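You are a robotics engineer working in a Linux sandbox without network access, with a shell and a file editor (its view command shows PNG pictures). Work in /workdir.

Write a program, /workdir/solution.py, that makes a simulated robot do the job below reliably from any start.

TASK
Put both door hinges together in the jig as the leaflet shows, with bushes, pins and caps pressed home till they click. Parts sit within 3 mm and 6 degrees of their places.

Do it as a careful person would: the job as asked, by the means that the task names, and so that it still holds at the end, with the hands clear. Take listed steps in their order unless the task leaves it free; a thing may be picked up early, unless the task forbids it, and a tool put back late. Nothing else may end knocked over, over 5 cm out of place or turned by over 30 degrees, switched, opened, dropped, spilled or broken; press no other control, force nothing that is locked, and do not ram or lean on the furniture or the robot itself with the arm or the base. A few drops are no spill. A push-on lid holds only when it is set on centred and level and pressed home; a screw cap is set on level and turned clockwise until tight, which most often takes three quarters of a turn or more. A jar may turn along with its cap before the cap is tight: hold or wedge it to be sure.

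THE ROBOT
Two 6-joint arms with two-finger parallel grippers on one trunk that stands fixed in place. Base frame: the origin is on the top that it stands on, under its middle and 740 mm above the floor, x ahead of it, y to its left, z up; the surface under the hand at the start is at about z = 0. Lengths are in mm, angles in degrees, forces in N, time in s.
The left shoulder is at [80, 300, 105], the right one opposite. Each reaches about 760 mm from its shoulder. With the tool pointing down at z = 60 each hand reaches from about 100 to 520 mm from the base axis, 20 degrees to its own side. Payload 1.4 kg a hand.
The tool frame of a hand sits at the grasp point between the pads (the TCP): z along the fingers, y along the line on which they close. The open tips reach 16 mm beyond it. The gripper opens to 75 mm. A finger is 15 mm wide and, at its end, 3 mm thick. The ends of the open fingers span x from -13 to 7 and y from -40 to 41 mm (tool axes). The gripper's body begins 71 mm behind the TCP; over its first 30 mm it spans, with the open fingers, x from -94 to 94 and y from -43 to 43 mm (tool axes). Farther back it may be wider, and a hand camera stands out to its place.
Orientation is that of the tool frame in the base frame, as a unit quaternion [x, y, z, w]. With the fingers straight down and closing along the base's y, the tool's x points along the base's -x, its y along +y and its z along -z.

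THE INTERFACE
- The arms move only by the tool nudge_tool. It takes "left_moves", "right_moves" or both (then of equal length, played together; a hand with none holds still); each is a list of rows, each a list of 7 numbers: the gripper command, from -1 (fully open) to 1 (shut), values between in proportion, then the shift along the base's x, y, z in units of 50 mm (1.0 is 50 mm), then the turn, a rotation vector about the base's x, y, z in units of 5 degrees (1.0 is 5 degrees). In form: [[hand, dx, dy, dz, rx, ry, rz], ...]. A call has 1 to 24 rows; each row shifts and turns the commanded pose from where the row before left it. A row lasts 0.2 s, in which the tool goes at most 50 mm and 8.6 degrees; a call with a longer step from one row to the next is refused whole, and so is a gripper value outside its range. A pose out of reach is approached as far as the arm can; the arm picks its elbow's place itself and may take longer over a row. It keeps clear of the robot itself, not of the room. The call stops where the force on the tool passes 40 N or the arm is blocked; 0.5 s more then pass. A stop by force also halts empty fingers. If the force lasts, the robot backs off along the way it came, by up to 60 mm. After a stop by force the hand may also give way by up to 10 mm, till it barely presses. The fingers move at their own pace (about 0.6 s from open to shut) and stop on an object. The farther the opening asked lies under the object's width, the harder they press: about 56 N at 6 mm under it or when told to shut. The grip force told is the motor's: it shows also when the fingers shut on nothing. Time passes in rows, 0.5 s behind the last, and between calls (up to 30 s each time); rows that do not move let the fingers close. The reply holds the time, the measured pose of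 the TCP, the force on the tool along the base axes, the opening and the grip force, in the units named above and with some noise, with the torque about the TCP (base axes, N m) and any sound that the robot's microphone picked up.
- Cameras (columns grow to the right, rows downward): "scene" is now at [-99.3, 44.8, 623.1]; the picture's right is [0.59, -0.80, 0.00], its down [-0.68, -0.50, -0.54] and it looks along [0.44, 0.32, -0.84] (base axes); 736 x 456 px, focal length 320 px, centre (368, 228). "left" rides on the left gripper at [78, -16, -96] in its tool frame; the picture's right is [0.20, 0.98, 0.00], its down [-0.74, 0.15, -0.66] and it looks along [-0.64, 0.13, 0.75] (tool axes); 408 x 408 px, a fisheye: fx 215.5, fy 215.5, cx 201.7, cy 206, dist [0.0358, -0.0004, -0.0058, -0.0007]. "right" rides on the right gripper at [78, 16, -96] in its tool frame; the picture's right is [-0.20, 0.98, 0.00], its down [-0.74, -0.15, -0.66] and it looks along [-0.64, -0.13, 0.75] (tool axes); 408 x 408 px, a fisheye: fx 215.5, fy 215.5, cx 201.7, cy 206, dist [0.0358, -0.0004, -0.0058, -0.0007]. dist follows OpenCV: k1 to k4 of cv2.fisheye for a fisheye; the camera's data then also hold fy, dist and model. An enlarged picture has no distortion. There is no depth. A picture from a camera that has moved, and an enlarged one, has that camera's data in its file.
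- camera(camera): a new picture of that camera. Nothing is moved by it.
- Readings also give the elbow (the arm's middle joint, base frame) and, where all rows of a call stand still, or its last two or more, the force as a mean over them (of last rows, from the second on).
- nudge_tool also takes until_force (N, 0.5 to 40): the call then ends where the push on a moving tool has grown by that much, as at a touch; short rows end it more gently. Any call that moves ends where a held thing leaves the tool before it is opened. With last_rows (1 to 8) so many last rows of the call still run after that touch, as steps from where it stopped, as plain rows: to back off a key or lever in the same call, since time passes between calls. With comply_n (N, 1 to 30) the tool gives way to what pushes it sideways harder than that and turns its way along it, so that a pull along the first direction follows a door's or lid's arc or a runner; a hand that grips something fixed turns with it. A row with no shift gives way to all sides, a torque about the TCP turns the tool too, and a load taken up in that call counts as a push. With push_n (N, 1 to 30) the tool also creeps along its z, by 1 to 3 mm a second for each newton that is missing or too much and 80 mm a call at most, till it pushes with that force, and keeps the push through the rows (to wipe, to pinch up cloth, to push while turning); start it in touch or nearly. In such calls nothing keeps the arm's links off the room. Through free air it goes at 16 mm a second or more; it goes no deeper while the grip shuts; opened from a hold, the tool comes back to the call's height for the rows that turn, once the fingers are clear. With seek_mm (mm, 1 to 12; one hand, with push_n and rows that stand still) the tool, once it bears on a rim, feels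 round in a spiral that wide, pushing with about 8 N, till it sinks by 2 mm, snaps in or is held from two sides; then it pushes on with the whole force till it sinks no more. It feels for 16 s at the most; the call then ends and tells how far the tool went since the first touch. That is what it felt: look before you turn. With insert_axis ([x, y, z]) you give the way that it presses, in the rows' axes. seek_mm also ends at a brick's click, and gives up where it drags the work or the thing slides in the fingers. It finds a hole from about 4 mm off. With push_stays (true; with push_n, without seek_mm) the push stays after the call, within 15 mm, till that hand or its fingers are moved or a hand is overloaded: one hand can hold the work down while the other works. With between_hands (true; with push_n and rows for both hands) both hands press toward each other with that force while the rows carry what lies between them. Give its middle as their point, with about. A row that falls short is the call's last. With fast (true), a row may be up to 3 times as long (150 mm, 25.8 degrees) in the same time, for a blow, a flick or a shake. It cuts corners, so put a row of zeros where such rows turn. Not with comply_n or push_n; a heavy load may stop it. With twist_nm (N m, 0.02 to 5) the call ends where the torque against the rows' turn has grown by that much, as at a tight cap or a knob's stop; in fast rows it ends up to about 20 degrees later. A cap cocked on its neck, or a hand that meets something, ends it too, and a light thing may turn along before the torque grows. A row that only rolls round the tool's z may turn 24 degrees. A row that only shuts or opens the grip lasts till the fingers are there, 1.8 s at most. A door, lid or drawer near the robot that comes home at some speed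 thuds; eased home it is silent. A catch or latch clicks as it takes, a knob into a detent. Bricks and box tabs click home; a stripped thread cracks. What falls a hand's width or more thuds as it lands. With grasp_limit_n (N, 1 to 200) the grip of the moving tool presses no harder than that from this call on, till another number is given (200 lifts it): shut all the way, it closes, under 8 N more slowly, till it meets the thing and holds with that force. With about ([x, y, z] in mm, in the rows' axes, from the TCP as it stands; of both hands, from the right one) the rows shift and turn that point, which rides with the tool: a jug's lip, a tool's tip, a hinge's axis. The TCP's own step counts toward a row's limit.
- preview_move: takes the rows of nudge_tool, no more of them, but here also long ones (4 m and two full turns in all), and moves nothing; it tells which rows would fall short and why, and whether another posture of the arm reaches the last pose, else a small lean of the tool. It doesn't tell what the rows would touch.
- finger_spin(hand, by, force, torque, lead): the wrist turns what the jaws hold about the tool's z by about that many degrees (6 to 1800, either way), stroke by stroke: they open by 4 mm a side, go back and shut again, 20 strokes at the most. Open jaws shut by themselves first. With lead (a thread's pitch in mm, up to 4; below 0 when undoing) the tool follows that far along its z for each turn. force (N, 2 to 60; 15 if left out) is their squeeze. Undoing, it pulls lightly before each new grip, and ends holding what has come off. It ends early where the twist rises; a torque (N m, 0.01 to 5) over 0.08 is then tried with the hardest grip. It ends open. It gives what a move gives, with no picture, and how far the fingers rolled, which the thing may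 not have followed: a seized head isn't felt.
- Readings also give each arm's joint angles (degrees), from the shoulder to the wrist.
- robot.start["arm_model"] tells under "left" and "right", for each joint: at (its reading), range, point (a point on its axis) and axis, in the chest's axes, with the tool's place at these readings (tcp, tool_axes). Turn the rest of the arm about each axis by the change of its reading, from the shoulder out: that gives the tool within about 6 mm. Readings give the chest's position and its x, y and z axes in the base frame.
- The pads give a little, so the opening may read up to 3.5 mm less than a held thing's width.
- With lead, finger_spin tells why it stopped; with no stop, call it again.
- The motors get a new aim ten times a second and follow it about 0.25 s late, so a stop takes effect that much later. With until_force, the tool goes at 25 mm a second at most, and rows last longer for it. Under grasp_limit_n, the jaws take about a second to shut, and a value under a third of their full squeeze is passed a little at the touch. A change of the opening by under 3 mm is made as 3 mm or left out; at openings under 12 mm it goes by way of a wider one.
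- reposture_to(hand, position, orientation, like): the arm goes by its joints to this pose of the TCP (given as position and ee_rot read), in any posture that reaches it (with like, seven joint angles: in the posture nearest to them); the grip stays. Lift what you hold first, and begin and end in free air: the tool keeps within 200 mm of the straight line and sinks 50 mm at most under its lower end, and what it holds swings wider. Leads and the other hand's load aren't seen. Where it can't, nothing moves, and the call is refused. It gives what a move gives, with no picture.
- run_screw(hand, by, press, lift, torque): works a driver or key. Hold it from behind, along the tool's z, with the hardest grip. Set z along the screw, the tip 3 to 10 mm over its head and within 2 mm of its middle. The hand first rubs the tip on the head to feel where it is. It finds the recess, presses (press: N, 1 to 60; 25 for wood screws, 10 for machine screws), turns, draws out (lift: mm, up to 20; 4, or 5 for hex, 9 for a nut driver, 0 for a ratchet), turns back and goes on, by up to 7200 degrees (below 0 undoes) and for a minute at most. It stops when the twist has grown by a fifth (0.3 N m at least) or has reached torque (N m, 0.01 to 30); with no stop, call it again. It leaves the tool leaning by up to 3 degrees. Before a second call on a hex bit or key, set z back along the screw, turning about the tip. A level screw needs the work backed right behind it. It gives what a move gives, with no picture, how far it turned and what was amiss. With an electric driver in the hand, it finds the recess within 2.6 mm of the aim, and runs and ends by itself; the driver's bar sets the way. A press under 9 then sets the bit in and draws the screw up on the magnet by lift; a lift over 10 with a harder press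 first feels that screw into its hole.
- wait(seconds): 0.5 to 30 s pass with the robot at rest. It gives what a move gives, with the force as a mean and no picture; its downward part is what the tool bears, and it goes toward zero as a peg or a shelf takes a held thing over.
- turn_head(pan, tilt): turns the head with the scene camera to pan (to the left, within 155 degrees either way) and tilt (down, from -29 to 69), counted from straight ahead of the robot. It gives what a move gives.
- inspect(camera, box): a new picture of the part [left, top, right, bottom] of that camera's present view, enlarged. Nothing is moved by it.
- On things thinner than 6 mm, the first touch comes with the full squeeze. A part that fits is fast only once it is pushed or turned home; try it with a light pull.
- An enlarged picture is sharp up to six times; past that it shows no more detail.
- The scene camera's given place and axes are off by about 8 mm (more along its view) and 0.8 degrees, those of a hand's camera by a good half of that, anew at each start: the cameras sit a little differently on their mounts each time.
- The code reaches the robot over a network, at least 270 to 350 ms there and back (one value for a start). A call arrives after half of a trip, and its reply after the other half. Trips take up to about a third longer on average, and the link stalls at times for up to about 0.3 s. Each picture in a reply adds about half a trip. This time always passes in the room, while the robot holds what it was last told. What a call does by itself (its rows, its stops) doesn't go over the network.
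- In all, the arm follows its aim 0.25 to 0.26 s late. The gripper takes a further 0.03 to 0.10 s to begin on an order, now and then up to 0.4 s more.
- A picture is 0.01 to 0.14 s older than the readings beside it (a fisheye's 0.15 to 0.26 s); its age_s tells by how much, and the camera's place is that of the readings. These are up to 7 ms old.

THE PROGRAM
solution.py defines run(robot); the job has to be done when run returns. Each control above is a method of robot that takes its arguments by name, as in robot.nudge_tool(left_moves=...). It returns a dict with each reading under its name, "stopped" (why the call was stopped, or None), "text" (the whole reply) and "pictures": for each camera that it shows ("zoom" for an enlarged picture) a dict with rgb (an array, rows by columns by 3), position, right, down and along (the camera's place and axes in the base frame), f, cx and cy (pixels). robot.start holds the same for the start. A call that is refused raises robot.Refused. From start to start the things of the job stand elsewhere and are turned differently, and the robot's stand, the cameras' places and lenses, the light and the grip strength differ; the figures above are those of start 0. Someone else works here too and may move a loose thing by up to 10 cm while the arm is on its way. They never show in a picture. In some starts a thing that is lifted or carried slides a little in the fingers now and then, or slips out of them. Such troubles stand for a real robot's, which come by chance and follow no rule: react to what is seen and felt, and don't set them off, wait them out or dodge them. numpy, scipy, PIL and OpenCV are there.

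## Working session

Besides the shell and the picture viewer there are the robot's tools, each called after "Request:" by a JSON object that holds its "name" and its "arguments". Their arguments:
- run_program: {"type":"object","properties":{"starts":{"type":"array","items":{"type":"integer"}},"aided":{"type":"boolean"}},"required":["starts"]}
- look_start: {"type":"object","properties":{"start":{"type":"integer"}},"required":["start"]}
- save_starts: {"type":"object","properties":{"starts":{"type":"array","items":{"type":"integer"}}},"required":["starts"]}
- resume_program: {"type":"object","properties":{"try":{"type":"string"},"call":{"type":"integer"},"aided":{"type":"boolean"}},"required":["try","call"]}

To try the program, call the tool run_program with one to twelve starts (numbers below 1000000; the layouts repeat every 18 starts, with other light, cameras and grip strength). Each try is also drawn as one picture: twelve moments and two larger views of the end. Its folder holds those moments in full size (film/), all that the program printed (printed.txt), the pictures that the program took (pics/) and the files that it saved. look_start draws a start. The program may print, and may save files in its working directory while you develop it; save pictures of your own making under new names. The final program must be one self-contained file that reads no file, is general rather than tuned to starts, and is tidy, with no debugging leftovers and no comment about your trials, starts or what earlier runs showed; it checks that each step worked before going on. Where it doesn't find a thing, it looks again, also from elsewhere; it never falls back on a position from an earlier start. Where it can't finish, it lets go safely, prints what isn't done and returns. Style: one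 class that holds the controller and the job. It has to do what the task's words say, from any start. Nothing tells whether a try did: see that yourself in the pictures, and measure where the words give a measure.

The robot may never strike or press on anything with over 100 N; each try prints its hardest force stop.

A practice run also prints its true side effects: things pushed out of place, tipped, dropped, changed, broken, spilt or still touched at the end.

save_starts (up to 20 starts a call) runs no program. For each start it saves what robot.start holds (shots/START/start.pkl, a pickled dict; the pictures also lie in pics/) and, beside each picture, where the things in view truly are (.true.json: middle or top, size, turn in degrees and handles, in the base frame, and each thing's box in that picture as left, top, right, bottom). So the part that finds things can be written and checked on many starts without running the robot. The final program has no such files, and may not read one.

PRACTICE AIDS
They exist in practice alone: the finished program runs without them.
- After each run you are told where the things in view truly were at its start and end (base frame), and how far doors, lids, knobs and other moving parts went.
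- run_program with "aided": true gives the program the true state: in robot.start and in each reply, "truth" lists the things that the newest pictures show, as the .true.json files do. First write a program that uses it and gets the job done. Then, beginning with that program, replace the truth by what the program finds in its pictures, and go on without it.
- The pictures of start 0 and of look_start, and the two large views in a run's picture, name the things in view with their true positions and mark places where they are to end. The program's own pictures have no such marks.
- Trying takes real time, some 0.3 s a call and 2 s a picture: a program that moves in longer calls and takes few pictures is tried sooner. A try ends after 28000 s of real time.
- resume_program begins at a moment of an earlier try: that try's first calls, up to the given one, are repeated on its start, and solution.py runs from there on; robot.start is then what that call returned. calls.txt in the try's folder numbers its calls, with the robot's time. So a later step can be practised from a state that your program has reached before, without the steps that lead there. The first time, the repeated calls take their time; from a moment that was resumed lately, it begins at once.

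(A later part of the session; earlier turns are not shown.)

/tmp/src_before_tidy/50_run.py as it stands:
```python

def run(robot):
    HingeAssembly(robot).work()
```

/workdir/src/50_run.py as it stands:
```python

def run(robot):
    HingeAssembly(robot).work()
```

Request:
{"name": "run_program", "arguments": {"starts": [104,105,106,107,108,109,110,112,113,115,121,132]}}

```text
start 104: the program ran to its end; ended at 864 s after 540 calls; force stops 0; side effects: none; picture: runs/051_start104/film.png
truly, at the start (base frame, mm): body leaf middle [80.0, 92.0, 22.0], turned 61.0 degrees; forked door leaf middle [312.0, 94.0, 33.0], turned 97.0 degrees; stop roller middle [229.0, 596.0, 28.0], turned -96.0 degrees; body leaf middle [107.0, -38.0, 22.0], turned 105.0 degrees; forked door leaf middle [359.0, 0.0, 33.0], turned 79.0 degrees; stop roller middle [150.0, 604.0, 28.0], turned -96.0 degrees; hinge bush middle [234.0, 646.0, 36.0], turned -96.0 degrees; hinge pin middle [239.0, 696.0, 32.0], turned -96.0 degrees; roller cap middle [224.0, 547.0, 29.0], turned -96.0 degrees; hinge bush middle [155.0, 654.0, 36.0], turned -96.0 degrees; hinge pin middle [160.0, 704.0, 32.0], turned -96.0 degrees; roller cap middle [145.0, 554.0, 29.0], turned -96.0 degrees; hinge parts board middle [192.0, 625.0, 15.0], turned 84.0 degrees
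truly, at the end (base frame, mm): body leaf middle [190.0, 240.0, 40.0], turned 90.0 degrees; forked door leaf middle [228.0, 240.0, 45.0], turned 90.0 degrees; stop roller middle [238.0, 240.0, 62.0], turned -161.0 degrees; body leaf middle [190.0, 360.0, 40.0], turned 90.0 degrees; forked door leaf middle [228.0, 360.0, 45.0], turned 90.0 degrees; stop roller middle [238.0, 360.0, 62.0], turned -108.0 degrees; hinge pin middle [210.0, 240.0, 40.0], turned -158.0 degrees; roller cap middle [238.0, 240.0, 75.0], turned -153.0 degrees; hinge pin middle [210.0, 360.0, 40.0], turned -140.0 degrees; roller cap middle [238.0, 360.0, 75.0], turned -148.0 degrees; work gloves middle [-149.0, 762.0, 13.0], turned 82.0 degrees; hinge parts board middle [193.0, 625.0, 15.0], turned 84.0 degrees; leaflet middle [-138.0, 329.0, 133.0], turned 86.0 degrees
!! undone {}
real 1174 s, cpu 161 s, 541 calls

start 105: the program ran to its end; ended at 586 s after 302 calls; force stops 0; side effects: none; picture: runs/051_start105/film.png
truly, at the start (base frame, mm): body leaf middle [271.0, 48.0, 22.0], turned -122.0 degrees; forked door leaf middle [102.0, 42.0, 33.0], turned -101.0 degrees; stop roller middle [190.0, -426.0, 28.0], turned 108.0 degrees; body leaf middle [191.0, 194.0, 22.0], turned -91.0 degrees; forked door leaf middle [102.0, 131.0, 33.0], turned -95.0 degrees; stop roller middle [266.0, -400.0, 28.0], turned 108.0 degrees; hinge bush middle [206.0, -473.0, 36.0], turned 108.0 degrees; hinge pin middle [221.0, -520.0, 32.0], turned 108.0 degrees; roller cap middle [174.0, -378.0, 29.0], turned 108.0 degrees; hinge bush middle [282.0, -448.0, 36.0], turned 108.0 degrees; hinge pin middle [297.0, -495.0, 32.0], turned 108.0 degrees; roller cap middle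 [250.0, -353.0, 29.0], turned 108.0 degrees; hinge parts board middle [236.0, -437.0, 15.0], turned -72.0 degrees; work gloves middle [549.0, -612.0, 13.0], turned -98.0 degrees
truly, at the end (base frame, mm): body leaf middle [210.0, -90.0, 40.0], turned -90.0 degrees; forked door leaf middle [125.0, -286.0, 26.0], turned 76.0 degrees; body leaf middle [210.0, -210.0, 40.0], turned -90.0 degrees; forked door leaf middle [172.0, -90.0, 45.0], turned -90.0 degrees; hinge bush middle [190.0, -90.0, 36.0], turned -154.0 degrees; hinge bush middle [190.0, -210.0, 36.0], turned 172.0 degrees; hinge parts board middle [236.0, -437.0, 15.0], turned -72.0 degrees; leaflet middle [493.0, -207.0, 133.0], turned -91.0 degrees
2131, in bark
    def bark(*a): raise KeyboardInterrupt('watchdog')
                  ^^^^^^^^^^^^^^^^^^^^^^^^^^^^^^^^^^^
KeyboardInterrupt: watchdog

!! Traceback (most recent call last):
real 1400 s, cpu 243 s, 303 calls

start 106: the program ran to its end; ended at 673 s after 324 calls; force stops 0; side effects: dh bush1 is still touched; picture: runs/051_start106/film.png
truly, at the start (base frame, mm): body leaf middle [81.0, 117.0, 22.0], turned 74.0 degrees; forked door leaf middle [344.0, 120.0, 33.0], turned 57.0 degrees; stop roller middle [244.0, 564.0, 28.0], turned -94.0 degrees; body leaf middle [179.0, -57.0, 22.0], turned 92.0 degrees; forked door leaf middle [366.0, -8.0, 33.0], turned 133.0 degrees; stop roller middle [165.0, 570.0, 28.0], turned -94.0 degrees; hinge bush middle [248.0, 614.0, 36.0], turned -94.0 degrees; hinge pin middle [252.0, 664.0, 32.0], turned -94.0 degrees; roller cap middle [241.0, 514.0, 29.0], turned -94.0 degrees; hinge bush middle [168.0, 620.0, 36.0], turned -94.0 degrees; hinge pin middle [172.0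, 670.0, 32.0], turned -94.0 degrees; roller cap middle [161.0, 520.0, 29.0], turned -94.0 degrees; hinge parts board middle [206.0, 592.0, 15.0], turned 86.0 degrees
truly, at the end (base frame, mm): body leaf middle [190.0, 240.0, 40.0], turned 90.0 degrees; forked door leaf middle [344.0, 120.0, 33.0], turned 57.0 degrees; stop roller middle [244.0, 564.0, 28.0], turned -94.0 degrees; body leaf middle [191.0, 360.0, 40.0], turned 90.0 degrees; forked door leaf middle [366.0, -8.0, 33.0], turned 133.0 degrees; hinge bush middle [248.0, 614.0, 36.0], turned -94.0 degrees; roller cap middle [241.0, 514.0, 29.0], turned -94.0 degrees; hinge bush middle [171.0, 626.0, 91.0], turned -95.0 degrees; hinge pin middle [172.0, 670.0, 32.0], turned -94.0 degrees; hinge parts board middle [206.0, 592.0, 15.0], turned 86.0 degrees; work gloves middle [-149.0, 762.0, 13.0], turned 82.0 degrees; leaflet middle [-141.0, 327.0, 133.0], turned 87.0 degrees
2131, in bark
    def bark(*a): raise KeyboardInterrupt('watchdog')
                  ^^^^^^^^^^^^^^^^^^^^^^^^^^^^^^^^^^^
KeyboardInterrupt: watchdog

!! Traceback (most recent call last):
real 1400 s, cpu 232 s, 324 calls

start 107: the program ran to its end; ended at 586 s after 309 calls; force stops 0; side effects: dh door1 on the floor; picture: runs/051_start107/film.png
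truly, at the start (base frame, mm): body leaf middle [117.0, -56.0, 22.0], turned -41.0 degrees; forked door leaf middle [2.0, -174.0, 33.0], turned -22.0 degrees; stop roller middle [408.0, -436.0, 28.0], turned 131.0 degrees; body leaf middle [155.0, 124.0, 22.0], turned -50.0 degrees; forked door leaf middle [-71.0, -70.0, 33.0], turned -46.0 degrees; stop roller middle [468.0, -383.0, 28.0], turned 131.0 degrees; hinge bush middle [441.0, -473.0, 36.0], turned 131.0 degrees; hinge pin middle [473.0, -511.0, 32.0], turned 131.0 degrees; roller cap middle [375.0, -398.0, 29.0], turned 131.0 degrees; hinge bush middle [501.0, -421.0, 36.0], turned 131.0 degrees; hinge pin middle [534.0, -458.0, 32.0], turned 131.0 degrees; roller cap middle [435.0, -345.0, 29.0], turned 131.0 degrees; leaflet middle [514.0, 8.0, 133.0], turned -42.0 degrees; hinge parts board middle [454.0, -428.0, 15.0], turned -49.0 degrees
truly, at the end (base frame, mm): body leaf middle [297.0, -212.0, 40.0], turned -45.0 degrees; forked door leaf middle [185.0, -154.0, 45.0], turned -45.0 degrees; body leaf middle [212.0, -128.0, 40.0], turned -45.0 degrees; hinge bush middle [198.0, -141.0, 36.0], turned -173.0 degrees; hinge pin middle [473.0, -511.0, 32.0], turned 131.0 degrees; hinge bush middle [283.0, -226.0, 36.0], turned -166.0 degrees; hinge pin middle [534.0, -458.0, 32.0], turned 131.0 degrees; scrap tray middle [-467.0, 566.0, 15.0], turned -48.0 degrees
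2131, in bark
    def bark(*a): raise KeyboardInterrupt('watchdog')
                  ^^^^^^^^^^^^^^^^^^^^^^^^^^^^^^^^^^^
KeyboardInterrupt: watchdog

!! Traceback (most recent call last):
real 1400 s, cpu 242 s, 310 calls

start 108: the program crashed; ended at 614 s after 278 calls; force stops 0; side effects: dh body1 on the floor; picture: runs/051_start108/film.png
truly, at the start (base frame, mm): body leaf middle [82.0, 121.0, 22.0], turned 122.0 degrees; forked door leaf middle [346.0, 115.0, 33.0], turned 62.0 degrees; stop roller middle [347.0, 545.0, 28.0], turned -89.0 degrees; body leaf middle [136.0, -45.0, 22.0], turned 84.0 degrees; forked door leaf middle [344.0, -7.0, 33.0], turned 61.0 degrees; stop roller middle [267.0, 543.0, 28.0], turned -89.0 degrees; hinge bush middle [346.0, 595.0, 36.0], turned -89.0 degrees; hinge pin middle [345.0, 645.0, 32.0], turned -89.0 degrees; roller cap middle [349.0, 495.0, 29.0], turned -89.0 degrees; hinge bush middle [266.0, 593.0, 36.0], turned -89.0 degrees; hinge pin middle [265.0, 643.0, 32.0], turned -89.0 degrees; roller cap middle [269.0, 493.0, 29.0], turned -89.0 degrees; hinge parts board middle [307.0, 569.0, 15.0], turned 91.0 degrees
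truly, at the end (base frame, mm): body leaf middle [191.0, 240.0, 40.0], turned 90.0 degrees; forked door leaf middle [346.0, 115.0, 33.0], turned 62.0 degrees; stop roller middle [347.0, 545.0, 28.0], turned -89.0 degrees; forked door leaf middle [344.0, -7.0, 33.0], turned 61.0 degrees; stop roller middle [267.0, 543.0, 28.0], turned -89.0 degrees; hinge bush middle [346.0, 595.0, 36.0], turned -89.0 degrees; hinge pin middle [345.0, 645.0, 32.0], turned -89.0 degrees; roller cap middle [349.0, 495.0, 29.0], turned -89.0 degrees; hinge bush middle [266.0, 593.0, 36.0], turned -89.0 degrees; hinge pin middle [265.0, 643.0, 32.0], turned -89.0 degrees; roller cap middle [269.0, 493.0, 29.0], turned -89.0 degrees; work gloves middle [-149.0, 762.0, 13.0], turned 82.0 degrees; hinge parts board middle [307.0, 569.0, 15.0], turned 91.0 degrees; leaflet middle [-143.0, 291.0, 133.0], turned 87.0 degrees

start 109: the program ran to its end; ended at 366 s after 114 calls; force stops 0; side effects: none; picture: runs/051_start109/film.png
truly, at the start (base frame, mm): body leaf middle [286.0, 191.0, 22.0], turned -93.0 degrees; forked door leaf middle [26.0, 162.0, 33.0], turned -68.0 degrees; stop roller middle [210.0, -361.0, 28.0], turned 120.0 degrees; body leaf middle [289.0, 295.0, 22.0], turned -125.0 degrees; forked door leaf middle [152.0, 156.0, 33.0], turned -55.0 degrees; stop roller middle [279.0, -320.0, 28.0], turned 120.0 degrees; hinge bush middle [235.0, -404.0, 36.0], turned 120.0 degrees; hinge pin middle [260.0, -447.0, 32.0], turned 120.0 degrees; roller cap middle [185.0, -317.0, 29.0], turned 120.0 degrees; hinge bush middle [304.0, -364.0, 36.0], turned 120.0 degrees; hinge pin middle [329.0, -407.0, 32.0], turned 120.0 degrees; roller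 cap middle [254.0, -277.0, 29.0], turned 120.0 degrees; hinge parts board middle [257.0, -362.0, 15.0], turned -60.0 degrees; leaflet middle [510.0, -56.0, 133.0], turned -95.0 degrees; work gloves middle [549.0, -512.0, 13.0], turned -98.0 degrees
truly, at the end (base frame, mm): body leaf middle [174.0, 128.0, 25.0], turned -113.0 degrees; forked door leaf middle [26.0, 162.0, 33.0], turned -68.0 degrees; body leaf middle [289.0, 295.0, 22.0], turned -125.0 degrees; forked door leaf middle [152.0, 156.0, 33.0], turned -55.0 degrees; stop roller middle [279.0, -320.0, 28.0], turned 120.0 degrees; roller cap middle [254.0, -277.0, 29.0], turned 120.0 degrees; leaflet middle [510.0, -57.0, 133.0], turned -95.0 degrees; hinge parts board middle [257.0, -362.0, 15.0], turned -60.0 degrees
2131, in bark
    def bark(*a): raise KeyboardInterrupt('watchdog')
                  ^^^^^^^^^^^^^^^^^^^^^^^^^^^^^^^^^^^
KeyboardInterrupt: watchdog

!! Traceback (most recent call last):
real 1400 s, cpu 260 s, 115 calls

start 110: the program ran to its end; ended at 727 s after 405 calls; force stops 0; side effects: none; picture: runs/051_start110/film.png
truly, at the start (base frame, mm): body leaf middle [148.0, 76.0, 22.0], turned 85.0 degrees; forked door leaf middle [396.0, 112.0, 33.0], turned 108.0 degrees; stop roller middle [164.0, 547.0, 28.0], turned -125.0 degrees; body leaf middle [170.0, -59.0, 22.0], turned 73.0 degrees; forked door leaf middle [348.0, 30.0, 33.0], turned 90.0 degrees; stop roller middle [98.0, 593.0, 28.0], turned -125.0 degrees; hinge bush middle [193.0, 588.0, 36.0], turned -125.0 degrees; hinge pin middle [221.0, 629.0, 32.0], turned -125.0 degrees; roller cap middle [135.0, 506.0, 29.0], turned -125.0 degrees; hinge bush middle [127.0, 634.0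, 36.0], turned -125.0 degrees; hinge pin middle [156.0, 675.0, 32.0], turned -125.0 degrees; roller cap middle [70.0, 552.0, 29.0], turned -125.0 degrees; hinge parts board middle [145.0, 591.0, 15.0], turned 55.0 degrees
truly, at the end (base frame, mm): body leaf middle [274.0, -149.0, 19.0], turned 106.0 degrees; forked door leaf middle [396.0, 112.0, 33.0], turned 108.0 degrees; body leaf middle [190.0, 240.0, 40.0], turned 90.0 degrees; forked door leaf middle [228.0, 240.0, 45.0], turned 90.0 degrees; stop roller middle [98.0, 593.0, 28.0], turned -125.0 degrees; hinge bush middle [193.0, 588.0, 36.0], turned -125.0 degrees; hinge pin middle [221.0, 629.0, 32.0], turned -125.0 degrees; roller cap middle [135.0, 506.0, 29.0], turned -125.0 degrees; hinge pin middle [263.0, 586.0, 27.0], turned -134.0 degrees; roller cap middle [70.0, 552.0, 29.0], turned -125.0 degrees; hinge parts board middle [145.0, 591.0, 15.0], turned 55.0 degrees
2131, in bark
    def bark(*a): raise KeyboardInterrupt('watchdog')
                  ^^^^^^^^^^^^^^^^^^^^^^^^^^^^^^^^^^^
KeyboardInterrupt: watchdog

!! Traceback (most recent call last):
real 1400 s, cpu 231 s, 405 calls

start 112: the program ran to its end; ended at 634 s after 289 calls; force stops 0; side effects: dh bush0 is still touched; picture: runs/051_start112/film.png
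truly, at the start (base frame, mm): body leaf middle [302.0, -5.0, 22.0], turned -63.0 degrees; forked door leaf middle [104.0, 77.0, 33.0], turned -81.0 degrees; stop roller middle [147.0, -484.0, 28.0], turned 121.0 degrees; body leaf middle [299.0, 133.0, 22.0], turned -130.0 degrees; forked door leaf middle [147.0, 194.0, 33.0], turned -63.0 degrees; stop roller middle [216.0, -443.0, 28.0], turned 121.0 degrees; hinge bush middle [173.0, -527.0, 36.0], turned 121.0 degrees; hinge pin middle [199.0, -570.0, 32.0], turned 121.0 degrees; roller cap middle [122.0, -441.0, 29.0], turned 121.0 degrees; hinge bush middle [242.0, -486.0, 36.0], turned 121.0 degrees; hinge pin middle [267.0, -529.0, 32.0], turned 121.0 degrees; leaflet middle [532.0, -132.0, 133.0], turned -99.0 degrees; hinge parts board middle [194.0, -485.0, 15.0], turned -59.0 degrees; work gloves middle [549.0, -612.0, 13.0], turned -98.0 degrees
truly, at the end (base frame, mm): body leaf middle [209.0, -210.0, 40.0], turned -90.0 degrees; forked door leaf middle [104.0, 77.0, 33.0], turned -81.0 degrees; stop roller middle [147.0, -484.0, 28.0], turned 121.0 degrees; body leaf middle [210.0, -90.0, 40.0], turned -90.0 degrees; forked door leaf middle [147.0, 194.0, 33.0], turned -63.0 degrees; stop roller middle [216.0, -443.0, 28.0], turned 121.0 degrees; hinge bush middle [189.0, -209.0, 58.0], turned -180.0 degrees; hinge pin middle [199.0, -570.0, 32.0], turned 121.0 degrees; hinge bush middle [190.0, -90.0, 36.0], turned -150.0 degrees; hinge pin middle [267.0, -529.0, 32.0], turned 121.0 degrees; roller cap middle [190.0, -400.0, 29.0], turned 121.0 degrees; scrap tray middle [220.0, 880.0, 15.0], turned -93.0 degrees; hinge parts board middle [194.0, -485.0, 15.0], turned -59.0 degrees; leaflet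 middle [532.0, -132.0, 133.0], turned -99.0 degrees
2131, in bark
    def bark(*a): raise KeyboardInterrupt('watchdog')
                  ^^^^^^^^^^^^^^^^^^^^^^^^^^^^^^^^^^^
KeyboardInterrupt: watchdog

!! Traceback (most recent call last):
real 1400 s, cpu 234 s, 289 calls

start 113: the program ran to its end; ended at 518 s after 266 calls; force stops 0; side effects: none; picture: runs/051_start113/film.png
truly, at the start (base frame, mm): body leaf middle [185.0, 85.0, 22.0], turned 106.0 degrees; forked door leaf middle [381.0, 83.0, 33.0], turned 100.0 degrees; stop roller middle [167.0, 550.0, 28.0], turned -93.0 degrees; body leaf middle [155.0, -18.0, 22.0], turned 95.0 degrees; forked door leaf middle [328.0, -17.0, 33.0], turned 96.0 degrees; stop roller middle [87.0, 554.0, 28.0], turned -93.0 degrees; hinge bush middle [169.0, 600.0, 36.0], turned -93.0 degrees; hinge pin middle [171.0, 650.0, 32.0], turned -93.0 degrees; roller cap middle [164.0, 500.0, 29.0], turned -93.0 degrees; hinge bush middle [89.0, 604.0, 36.0], turned -93.0 degrees; hinge pin middle [91.0, 654.0, 32.0], turned -93.0 degrees; roller cap middle [84.0, 504.0, 29.0], turned -93.0 degrees; hinge parts board middle [128.0, 577.0, 15.0], turned 87.0 degrees
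truly, at the end (base frame, mm): body leaf middle [191.0, 360.0, 40.0], turned 90.0 degrees; forked door leaf middle [381.0, 83.0, 33.0], turned 100.0 degrees; stop roller middle [167.0, 550.0, 28.0], turned -93.0 degrees; body leaf middle [190.0, 240.0, 40.0], turned 90.0 degrees; forked door leaf middle [288.0, 29.0, 21.0], turned -177.0 degrees; stop roller middle [87.0, 554.0, 28.0], turned -93.0 degrees; hinge bush middle [210.0, 240.0, 36.0], turned 178.0 degrees; hinge bush middle [210.0, 360.0, 36.0], turned -125.0 degrees; roller cap middle [84.0, 504.0, 29.0], turned -93.0 degrees; scrap tray middle [180.0, -730.0, 15.0], turned 87.0 degrees
2131, in bark
    def bark(*a): raise KeyboardInterrupt('watchdog')
                  ^^^^^^^^^^^^^^^^^^^^^^^^^^^^^^^^^^^
KeyboardInterrupt: watchdog

!! Traceback (most recent call last):
real 1400 s, cpu 246 s, 267 calls

start 115: the program ran to its end; ended at 528 s after 208 calls; force stops 0; side effects: none; picture: runs/051_start115/film.png
truly, at the start (base frame, mm): body leaf middle [139.0, 60.0, 22.0], turned 77.0 degrees; forked door leaf middle [315.0, 62.0, 33.0], turned 58.0 degrees; stop roller middle [186.0, 610.0, 28.0], turned -57.0 degrees; body leaf middle [196.0, -79.0, 22.0], turned 55.0 degrees; forked door leaf middle [297.0, -38.0, 33.0], turned 73.0 degrees; stop roller middle [119.0, 566.0, 28.0], turned -57.0 degrees; hinge bush middle [159.0, 652.0, 36.0], turned -57.0 degrees; hinge pin middle [132.0, 694.0, 32.0], turned -57.0 degrees; roller cap middle [213.0, 567.0, 29.0], turned -57.0 degrees; hinge bush middle [92.0, 608.0, 36.0], turned -57.0 degrees; hinge pin middle [65.0, 651.0, 32.0], turned -57.0 degrees; roller cap middle [146.0, 524.0, 29.0], turned -57.0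 degrees; hinge parts board middle [139.0, 609.0, 15.0], turned 123.0 degrees
truly, at the end (base frame, mm): body leaf middle [202.0, 223.0, 49.0], turned 98.0 degrees; forked door leaf middle [317.0, 60.0, 33.0], turned 61.0 degrees; stop roller middle [186.0, 610.0, 28.0], turned -57.0 degrees; body leaf middle [119.0, -20.0, 33.0], turned 127.0 degrees; forked door leaf middle [297.0, -38.0, 33.0], turned 73.0 degrees; stop roller middle [119.0, 566.0, 28.0], turned -57.0 degrees; hinge bush middle [159.0, 652.0, 36.0], turned -57.0 degrees; hinge pin middle [132.0, 694.0, 32.0], turned -57.0 degrees; roller cap middle [213.0, 567.0, 29.0], turned -57.0 degrees; hinge bush middle [92.0, 608.0, 36.0], turned -57.0 degrees; hinge pin middle [65.0, 651.0, 32.0], turned -57.0 degrees; roller cap middle [146.0, 524.0, 29.0], turned -57.0 degrees; scrap tray middle [180.0, -730.0, 15.0], turned 87.0 degrees; leaflet middle [-145.0, 291.0, 133.0], turned 87.0 degrees
2131, in bark
    def bark(*a): raise KeyboardInterrupt('watchdog')
                  ^^^^^^^^^^^^^^^^^^^^^^^^^^^^^^^^^^^
KeyboardInterrupt: watchdog

!! Traceback (most recent call last):
real 1400 s, cpu 250 s, 209 calls

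start 121: the program ran to its end; ended at 740 s after 508 calls; force stops 0; side effects: none; picture: runs/051_start121/film.png
truly, at the start (base frame, mm): body leaf middle [85.0, -476.0, 22.0], turned 111.0 degrees; forked door leaf middle [374.0, -377.0, 33.0], turned 61.0 degrees; stop roller middle [282.0, 28.0, 28.0], turned -88.0 degrees; body leaf middle [215.0, -462.0, 22.0], turned 94.0 degrees; forked door leaf middle [224.0, -563.0, 33.0], turned 76.0 degrees; stop roller middle [203.0, 25.0, 28.0], turned -88.0 degrees; hinge bush middle [281.0, 78.0, 36.0], turned -88.0 degrees; hinge pin middle [279.0, 128.0, 32.0], turned -88.0 degrees; roller cap middle [284.0, -22.0, 29.0], turned -88.0 degrees; hinge bush middle [201.0, 75.0, 36.0], turned -88.0 degrees; hinge pin middle [199.0, 125.0, 32.0], turned -88.0 degrees; roller cap middle [204.0, -25.0, 29.0], turned -88.0 degrees; hinge parts board middle [242.0, 52.0, 15.0], turned 92.0 degrees
truly, at the end (base frame, mm): body leaf middle [191.0, -310.0, 40.0], turned 90.0 degrees; forked door leaf middle [228.0, -190.0, 45.0], turned 90.0 degrees; stop roller middle [238.0, -190.0, 62.0], turned -20.0 degrees; body leaf middle [190.0, -190.0, 40.0], turned 90.0 degrees; forked door leaf middle [228.0, -310.0, 45.0], turned 90.0 degrees; stop roller middle [238.0, -310.0, 62.0], turned -175.0 degrees; hinge bush middle [210.0, -310.0, 36.0], turned 167.0 degrees; hinge pin middle [210.0, -190.0, 40.0], turned -139.0 degrees; roller cap middle [238.0, -310.0, 75.0], turned -161.0 degrees; hinge pin middle [210.0, -310.0, 40.0], turned 159.0 degrees; roller cap middle [238.0, -190.0, 75.0], turned -133.0 degrees
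!! undone {}
real 1115 s, cpu 155 s, 509 calls

start 132: the program ran to its end; ended at 755 s after 399 calls; force stops 0; side effects: none; picture: runs/051_start132/film.png
truly, at the start (base frame, mm): body leaf middle [185.0, 45.0, 22.0], turned -61.0 degrees; forked door leaf middle [78.0, -74.0, 33.0], turned -53.0 degrees; stop roller middle [335.0, -469.0, 28.0], turned 108.0 degrees; body leaf middle [35.0, 133.0, 22.0], turned -17.0 degrees; forked door leaf middle [-84.0, -122.0, 33.0], turned -75.0 degrees; stop roller middle [411.0, -445.0, 28.0], turned 108.0 degrees; hinge bush middle [350.0, -517.0, 36.0], turned 108.0 degrees; hinge pin middle [365.0, -564.0, 32.0], turned 108.0 degrees; roller cap middle [320.0, -421.0, 29.0], turned 108.0 degrees; hinge bush middle [426.0, -492.0, 36.0], turned 108.0 degrees; hinge pin middle [441.0, -540.0, 32.0], turned 108.0 degrees; roller cap middle [396.0, -397.0, 29.0], turned 108.0 degrees; hinge parts board middle [380.0, -481.0, 15.0], turned -72.0 degrees; leaflet middle [523.0, -7.0, 133.0], turned -39.0 degrees
truly, at the end (base frame, mm): body leaf middle [212.0, -128.0, 40.0], turned -45.0 degrees; forked door leaf middle [185.0, -154.0, 45.0], turned -46.0 degrees; stop roller middle [335.0, -469.0, 28.0], turned 108.0 degrees; body leaf middle [297.0, -212.0, 40.0], turned -45.0 degrees; forked door leaf middle [226.0, -244.0, 49.0], turned 40.0 degrees; hinge bush middle [283.0, -226.0, 36.0], turned -173.0 degrees; hinge bush middle [198.0, -141.0, 36.0], turned 167.0 degrees; roller cap middle [396.0, -397.0, 29.0], turned 108.0 degrees; leaflet middle [526.0, -6.0, 133.0], turned -39.0 degrees; hinge parts board middle [380.0, -481.0, 15.0], turned -72.0 degrees; scrap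 tray middle [-467.0, 566.0, 15.0], turned -48.0 degrees
2131, in bark
    def bark(*a): raise KeyboardInterrupt('watchdog')
                  ^^^^^^^^^^^^^^^^^^^^^^^^^^^^^^^^^^^
KeyboardInterrupt: watchdog

!! Traceback (most recent call last):
real 1400 s, cpu 225 s, 400 calls
```

```bash
cd /workdir && ls && ls runs | tail -30 && wc -l src/*
```

```text
base.py
dev
kin.py
mkx.sh
mont.py
pics
runs
shots
solution.py
src
src_old
start0
util.py
view
048_start92
048_start93
048_start94
048_start95
048_start96
049_start93
050_start101
050_start102
050_start103
050_start111
050_start114
050_start118
050_start125
050_start129
050_start136
050_start97
050_start98
050_start99
051_start104
051_start105
051_start106
051_start107
051_start108
051_start109
051_start110
051_start112
051_start113
051_start115
051_start121
051_start132
    18 src/00_head.py
    67 src/10_maths.py
   159 src/15_arm.py
    93 src/20_shapes.py
   206 src/25_models.py
   249 src/30_vision.py
   145 src/40_core.py
   297 src/41_look.py
   155 src/42_move.py
   208 src/43_plan.py
   452 src/44_job.py
     3 src/50_run.py
  2052 total
```

```bash
cd /workdir && for r in runs/051_*; do echo "== $r"; grep -E "DROPPED|!!|DONE|FAILED|seek|Traceback|Error" $r/log.txt | cut -c1-140 | head -14; done
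```

```text
== runs/051_start104
#34 DROPPED body 0 [164.06 152.24 110.04]
#35 !! body 0 the body 0 slipped out
#38 seek body 0
#65 DONE body 0 104.1
#97 DROPPED body 1 [303.62 331.9  115.02]
#98 !! body 1 the body 1 slipped out
#101 seek body 1
#133 DONE body 1 223.1
#147 DROPPED bush 0 [383.51 452.72  91.49]
#148 !! bush 0 the bush 0 slipped out
#151 seek bush 0
#183 DONE bush 0 293.1
#214 DONE bush 1 340.9
#225 DROPPED fork 0 [294.92 174.78 114.64]
== runs/051_start105
#34 DROPPED body 0 [257.09  -3.45 110.33]
#35 !! body 0 the body 0 slipped out
#38 seek body 0
#65 DONE body 0 104.4
#104 DROPPED body 1 [288.18 -44.28 130.84]
#105 !! body 1 the body 1 slipped out
#108 seek body 1
#145 DONE body 1 231.9
#181 DONE bush 0 281.2
#195 !! unseen bush 1
#213 DONE bush 1 325.7
#228 DROPPED fork 0 [130.5   50.77 128.96]
#229 !! fork 0 the fork 0 slipped out
#232 seek fork 0
== runs/051_start106
#35 DROPPED body 0 [217.24 210.98 108.32]
#36 !! body 0 the body 0 slipped out
#43 seek body 0
#50 seek body 0
#66 !! body 0 the right arm doesn't reach
#138 !! body 0 the left hand met something
#144 !! body 0 the body 0 isn't where it was
#147 seek body 0
#155 !! body 0 the left hand met something
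#228 DONE body 0 430.8
#259 DROPPED body 1 [340.59 342.2  114.98]
#260 !! body 1 the body 1 slipped out
#263 seek body 1
#270 seek body 1
== runs/051_start107
#32 !! body 0 the body 0 isn't where it was
#35 seek body 0
#42 seek body 0
#79 DROPPED body 0 [159.93 -23.15 129.5 ]
#80 !! body 0 the body 0 slipped out
#83 seek body 0
#90 seek body 0
#131 DONE body 0 291.5
#142 DROPPED body 1 [192.69 -89.56 100.49]
#143 !! body 1 the body 1 slipped out
#146 seek body 1
#170 DONE body 1 358.7
#204 DONE bush 0 406.8
#244 DONE bush 1 460.2
== runs/051_start108
#39 DROPPED body 0 [163.63 213.92 107.29]
#40 !! body 0 the body 0 slipped out
#47 seek body 0
#54 seek body 0
#113 DONE body 0 244.8
#141 DROPPED body 1 [349.46 405.62 113.23]
#142 !! body 1 the body 1 slipped out
#145 seek body 1
#170 !! body 1 the left hand met something
#196 !! body 1 the body 1 isn't where it was
#199 seek body 1
#207 !! body 1 the left hand met something
#232 !! body 1 the body 1 isn't where it was
#235 seek body 1
== runs/051_start109
#47 DROPPED body 0 [236.75  45.08 109.84]
#48 !! body 0 the body 0 slipped out
#55 seek body 0
#62 seek body 0
#69 seek body 0
#80 !! body 0 the body 0 isn't where it was
#83 seek body 0
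#90 seek body 0
#97 seek body 0
#104 seek body 0
#112 seek body 0
!! Traceback (most recent call last):
    if self.seek(view, name, node.misses[0], {}):
  File "solution.py", line 1138, in seek
== runs/051_start110
#36 DROPPED body 0 [215.8   84.18 128.73]
#37 !! body 0 the body 0 slipped out
#40 seek body 0
#66 DONE body 0 88.1
#96 DROPPED body 1 [296.03 376.68 124.41]
#97 !! body 1 the body 1 slipped out
#100 seek body 1
#121 !! body 1 the body 1 slipped out
#124 seek body 1
#137 !! body 1 the left hand met something
#141 !! body 1 the body 1 isn't where it was
#144 seek body 1
#229 !! body 1 the left hand met something
#256 !! body 1 the left hand met something
== runs/051_start112
#42 DROPPED body 0 [233.43 -60.13 110.39]
#43 !! body 0 the body 0 slipped out
#50 seek body 0
#57 seek body 0
#64 seek body 0
#71 seek body 0
#139 DONE body 0 329.3
#153 DROPPED body 1 [ 253.99 -157.48  108.15]
#154 !! body 1 the body 1 slipped out
#157 seek body 1
#199 !! body 1 no room to take the body 1 that way
#228 DONE body 1 540.8
#270 DONE bush 0 602.0
#285 !! unseen bush 1
== runs/051_start113
#38 DROPPED body 0 [209.49  98.65 118.68]
#39 !! body 0 the body 0 slipped out
#42 seek body 0
#70 DONE body 0 91.0
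#98 DROPPED body 1 [326.11 341.92 114.54]
#99 !! body 1 the body 1 slipped out
#102 seek body 1
#109 seek body 1
#116 seek body 1
#149 DONE body 1 278.9
#162 DROPPED bush 0 [270.95 370.59 101.65]
#163 !! bush 0 the bush 0 slipped out
#166 seek bush 0
#200 DONE bush 0 346.6
== runs/051_start115
#37 DROPPED body 0 [225.83 221.12 103.76]
#38 !! body 0 the body 0 slipped out
#45 seek body 0
#82 !! body 0 the body 0 isn't where it was
#85 seek body 0
#106 !! body 0 the right hand met something
#115 !! body 0 the right hand met something
#126 !! body 0 the right hand met something
#130 !! body 0 no place to put the body 0 down
#132 !! body 0 no place to put the body 0 down
#132 FAILED body 0 patience ('body 0', RuntimeError('no place to put the body 0 down'))
#165 DROPPED body 1 [358.38 217.17 109.99]
#166 !! body 1 the body 1 slipped out
#169 seek body 1
== runs/051_start121
#44 DROPPED body 0 [ 174.77 -384.94  111.92]
#45 !! body 0 the body 0 slipped out
#48 seek body 0
#75 DONE body 0 110.0
#86 DROPPED body 1 [ 236.35 -397.87  105.62]
#87 !! body 1 the body 1 slipped out
#90 seek body 1
#118 DONE body 1 179.9
#155 DONE bush 0 228.1
#189 DONE bush 1 275.1
#205 DROPPED fork 0 [ 271.68 -381.4   118.27]
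#206 !! fork 0 the fork 0 slipped out
#209 seek fork 0
#233 DONE fork 0 355.0
== runs/051_start132
#35 DROPPED body 0 [ 217.94 -105.57   99.3 ]
#36 !! body 0 the body 0 slipped out
#43 seek body 0
#181 DONE body 0 340.9
#203 DROPPED body 1 [206.52  51.01 106.86]
#204 !! body 1 the body 1 slipped out
#207 seek body 1
#231 DONE body 1 435.0
#267 DONE bush 0 485.2
#280 DROPPED bush 1 [ 343.93 -313.03  106.96]
#281 !! bush 1 the bush 1 slipped out
#284 seek bush 1
#319 DONE bush 1 555.2
#332 DROPPED fork 0 [ 154.8  -169.27  100.87]
```

```bash
cd /workdir && cat mkx.sh && ./mkx.sh && wc solution.py && python3 -m py_compile solution.py && grep -nE "open\(|pickle|truth|WATCHDOG|debug|np\.save|imwrite|print\(" solution.py | head -20; sed -n 1,20p solution.py
```

```text
#!/bin/bash
# ./mkx.sh xN.py : dev build;  ./mkx.sh : final build
cd /workdir; (for f in src/[0-3]*.py; do cat $f; echo; echo; done; for f in src/4*.py; do cat $f; echo; done) > solution.py
if [ -n "$1" ]; then cat dev/xcore.py dev/$1 dev/rec.py >> solution.py; else (echo; cat src/50_run.py) >> solution.py; python3 dev/strip.py; fi
python3 -c "
import time;t=time.time();exec(open('solution.py').read());print('ok',time.time()-t)"
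ok 1.340916633605957
  2045  14613 112519 solution.py
2041:        print("\n".join(f"Not done: {name}: {why}" for name, why in self.undone.items()) or "Both hinges are put together.")
"""Assemble two door hinges in their jig.

The outlines of the parts are fitted to the cameras' pictures. Each fit corrects one common estimate of where the parts are and
of how far the arms' readings are off. The moves are planned in that estimate, and each step is checked by sight, by the
fingers' opening or by its click before the next one begins. Lengths are in mm, angles in degrees, poses are 4 x 4 matrices.
"""
import re
from contextlib import suppress
from functools import lru_cache
from itertools import product
from types import SimpleNamespace

import cv2
import numpy as np
from scipy.sparse.csgraph import dijkstra
from scipy.spatial import ConvexHull
from scipy.spatial.distance import cdist
from scipy.spatial.transform import Rotation
```

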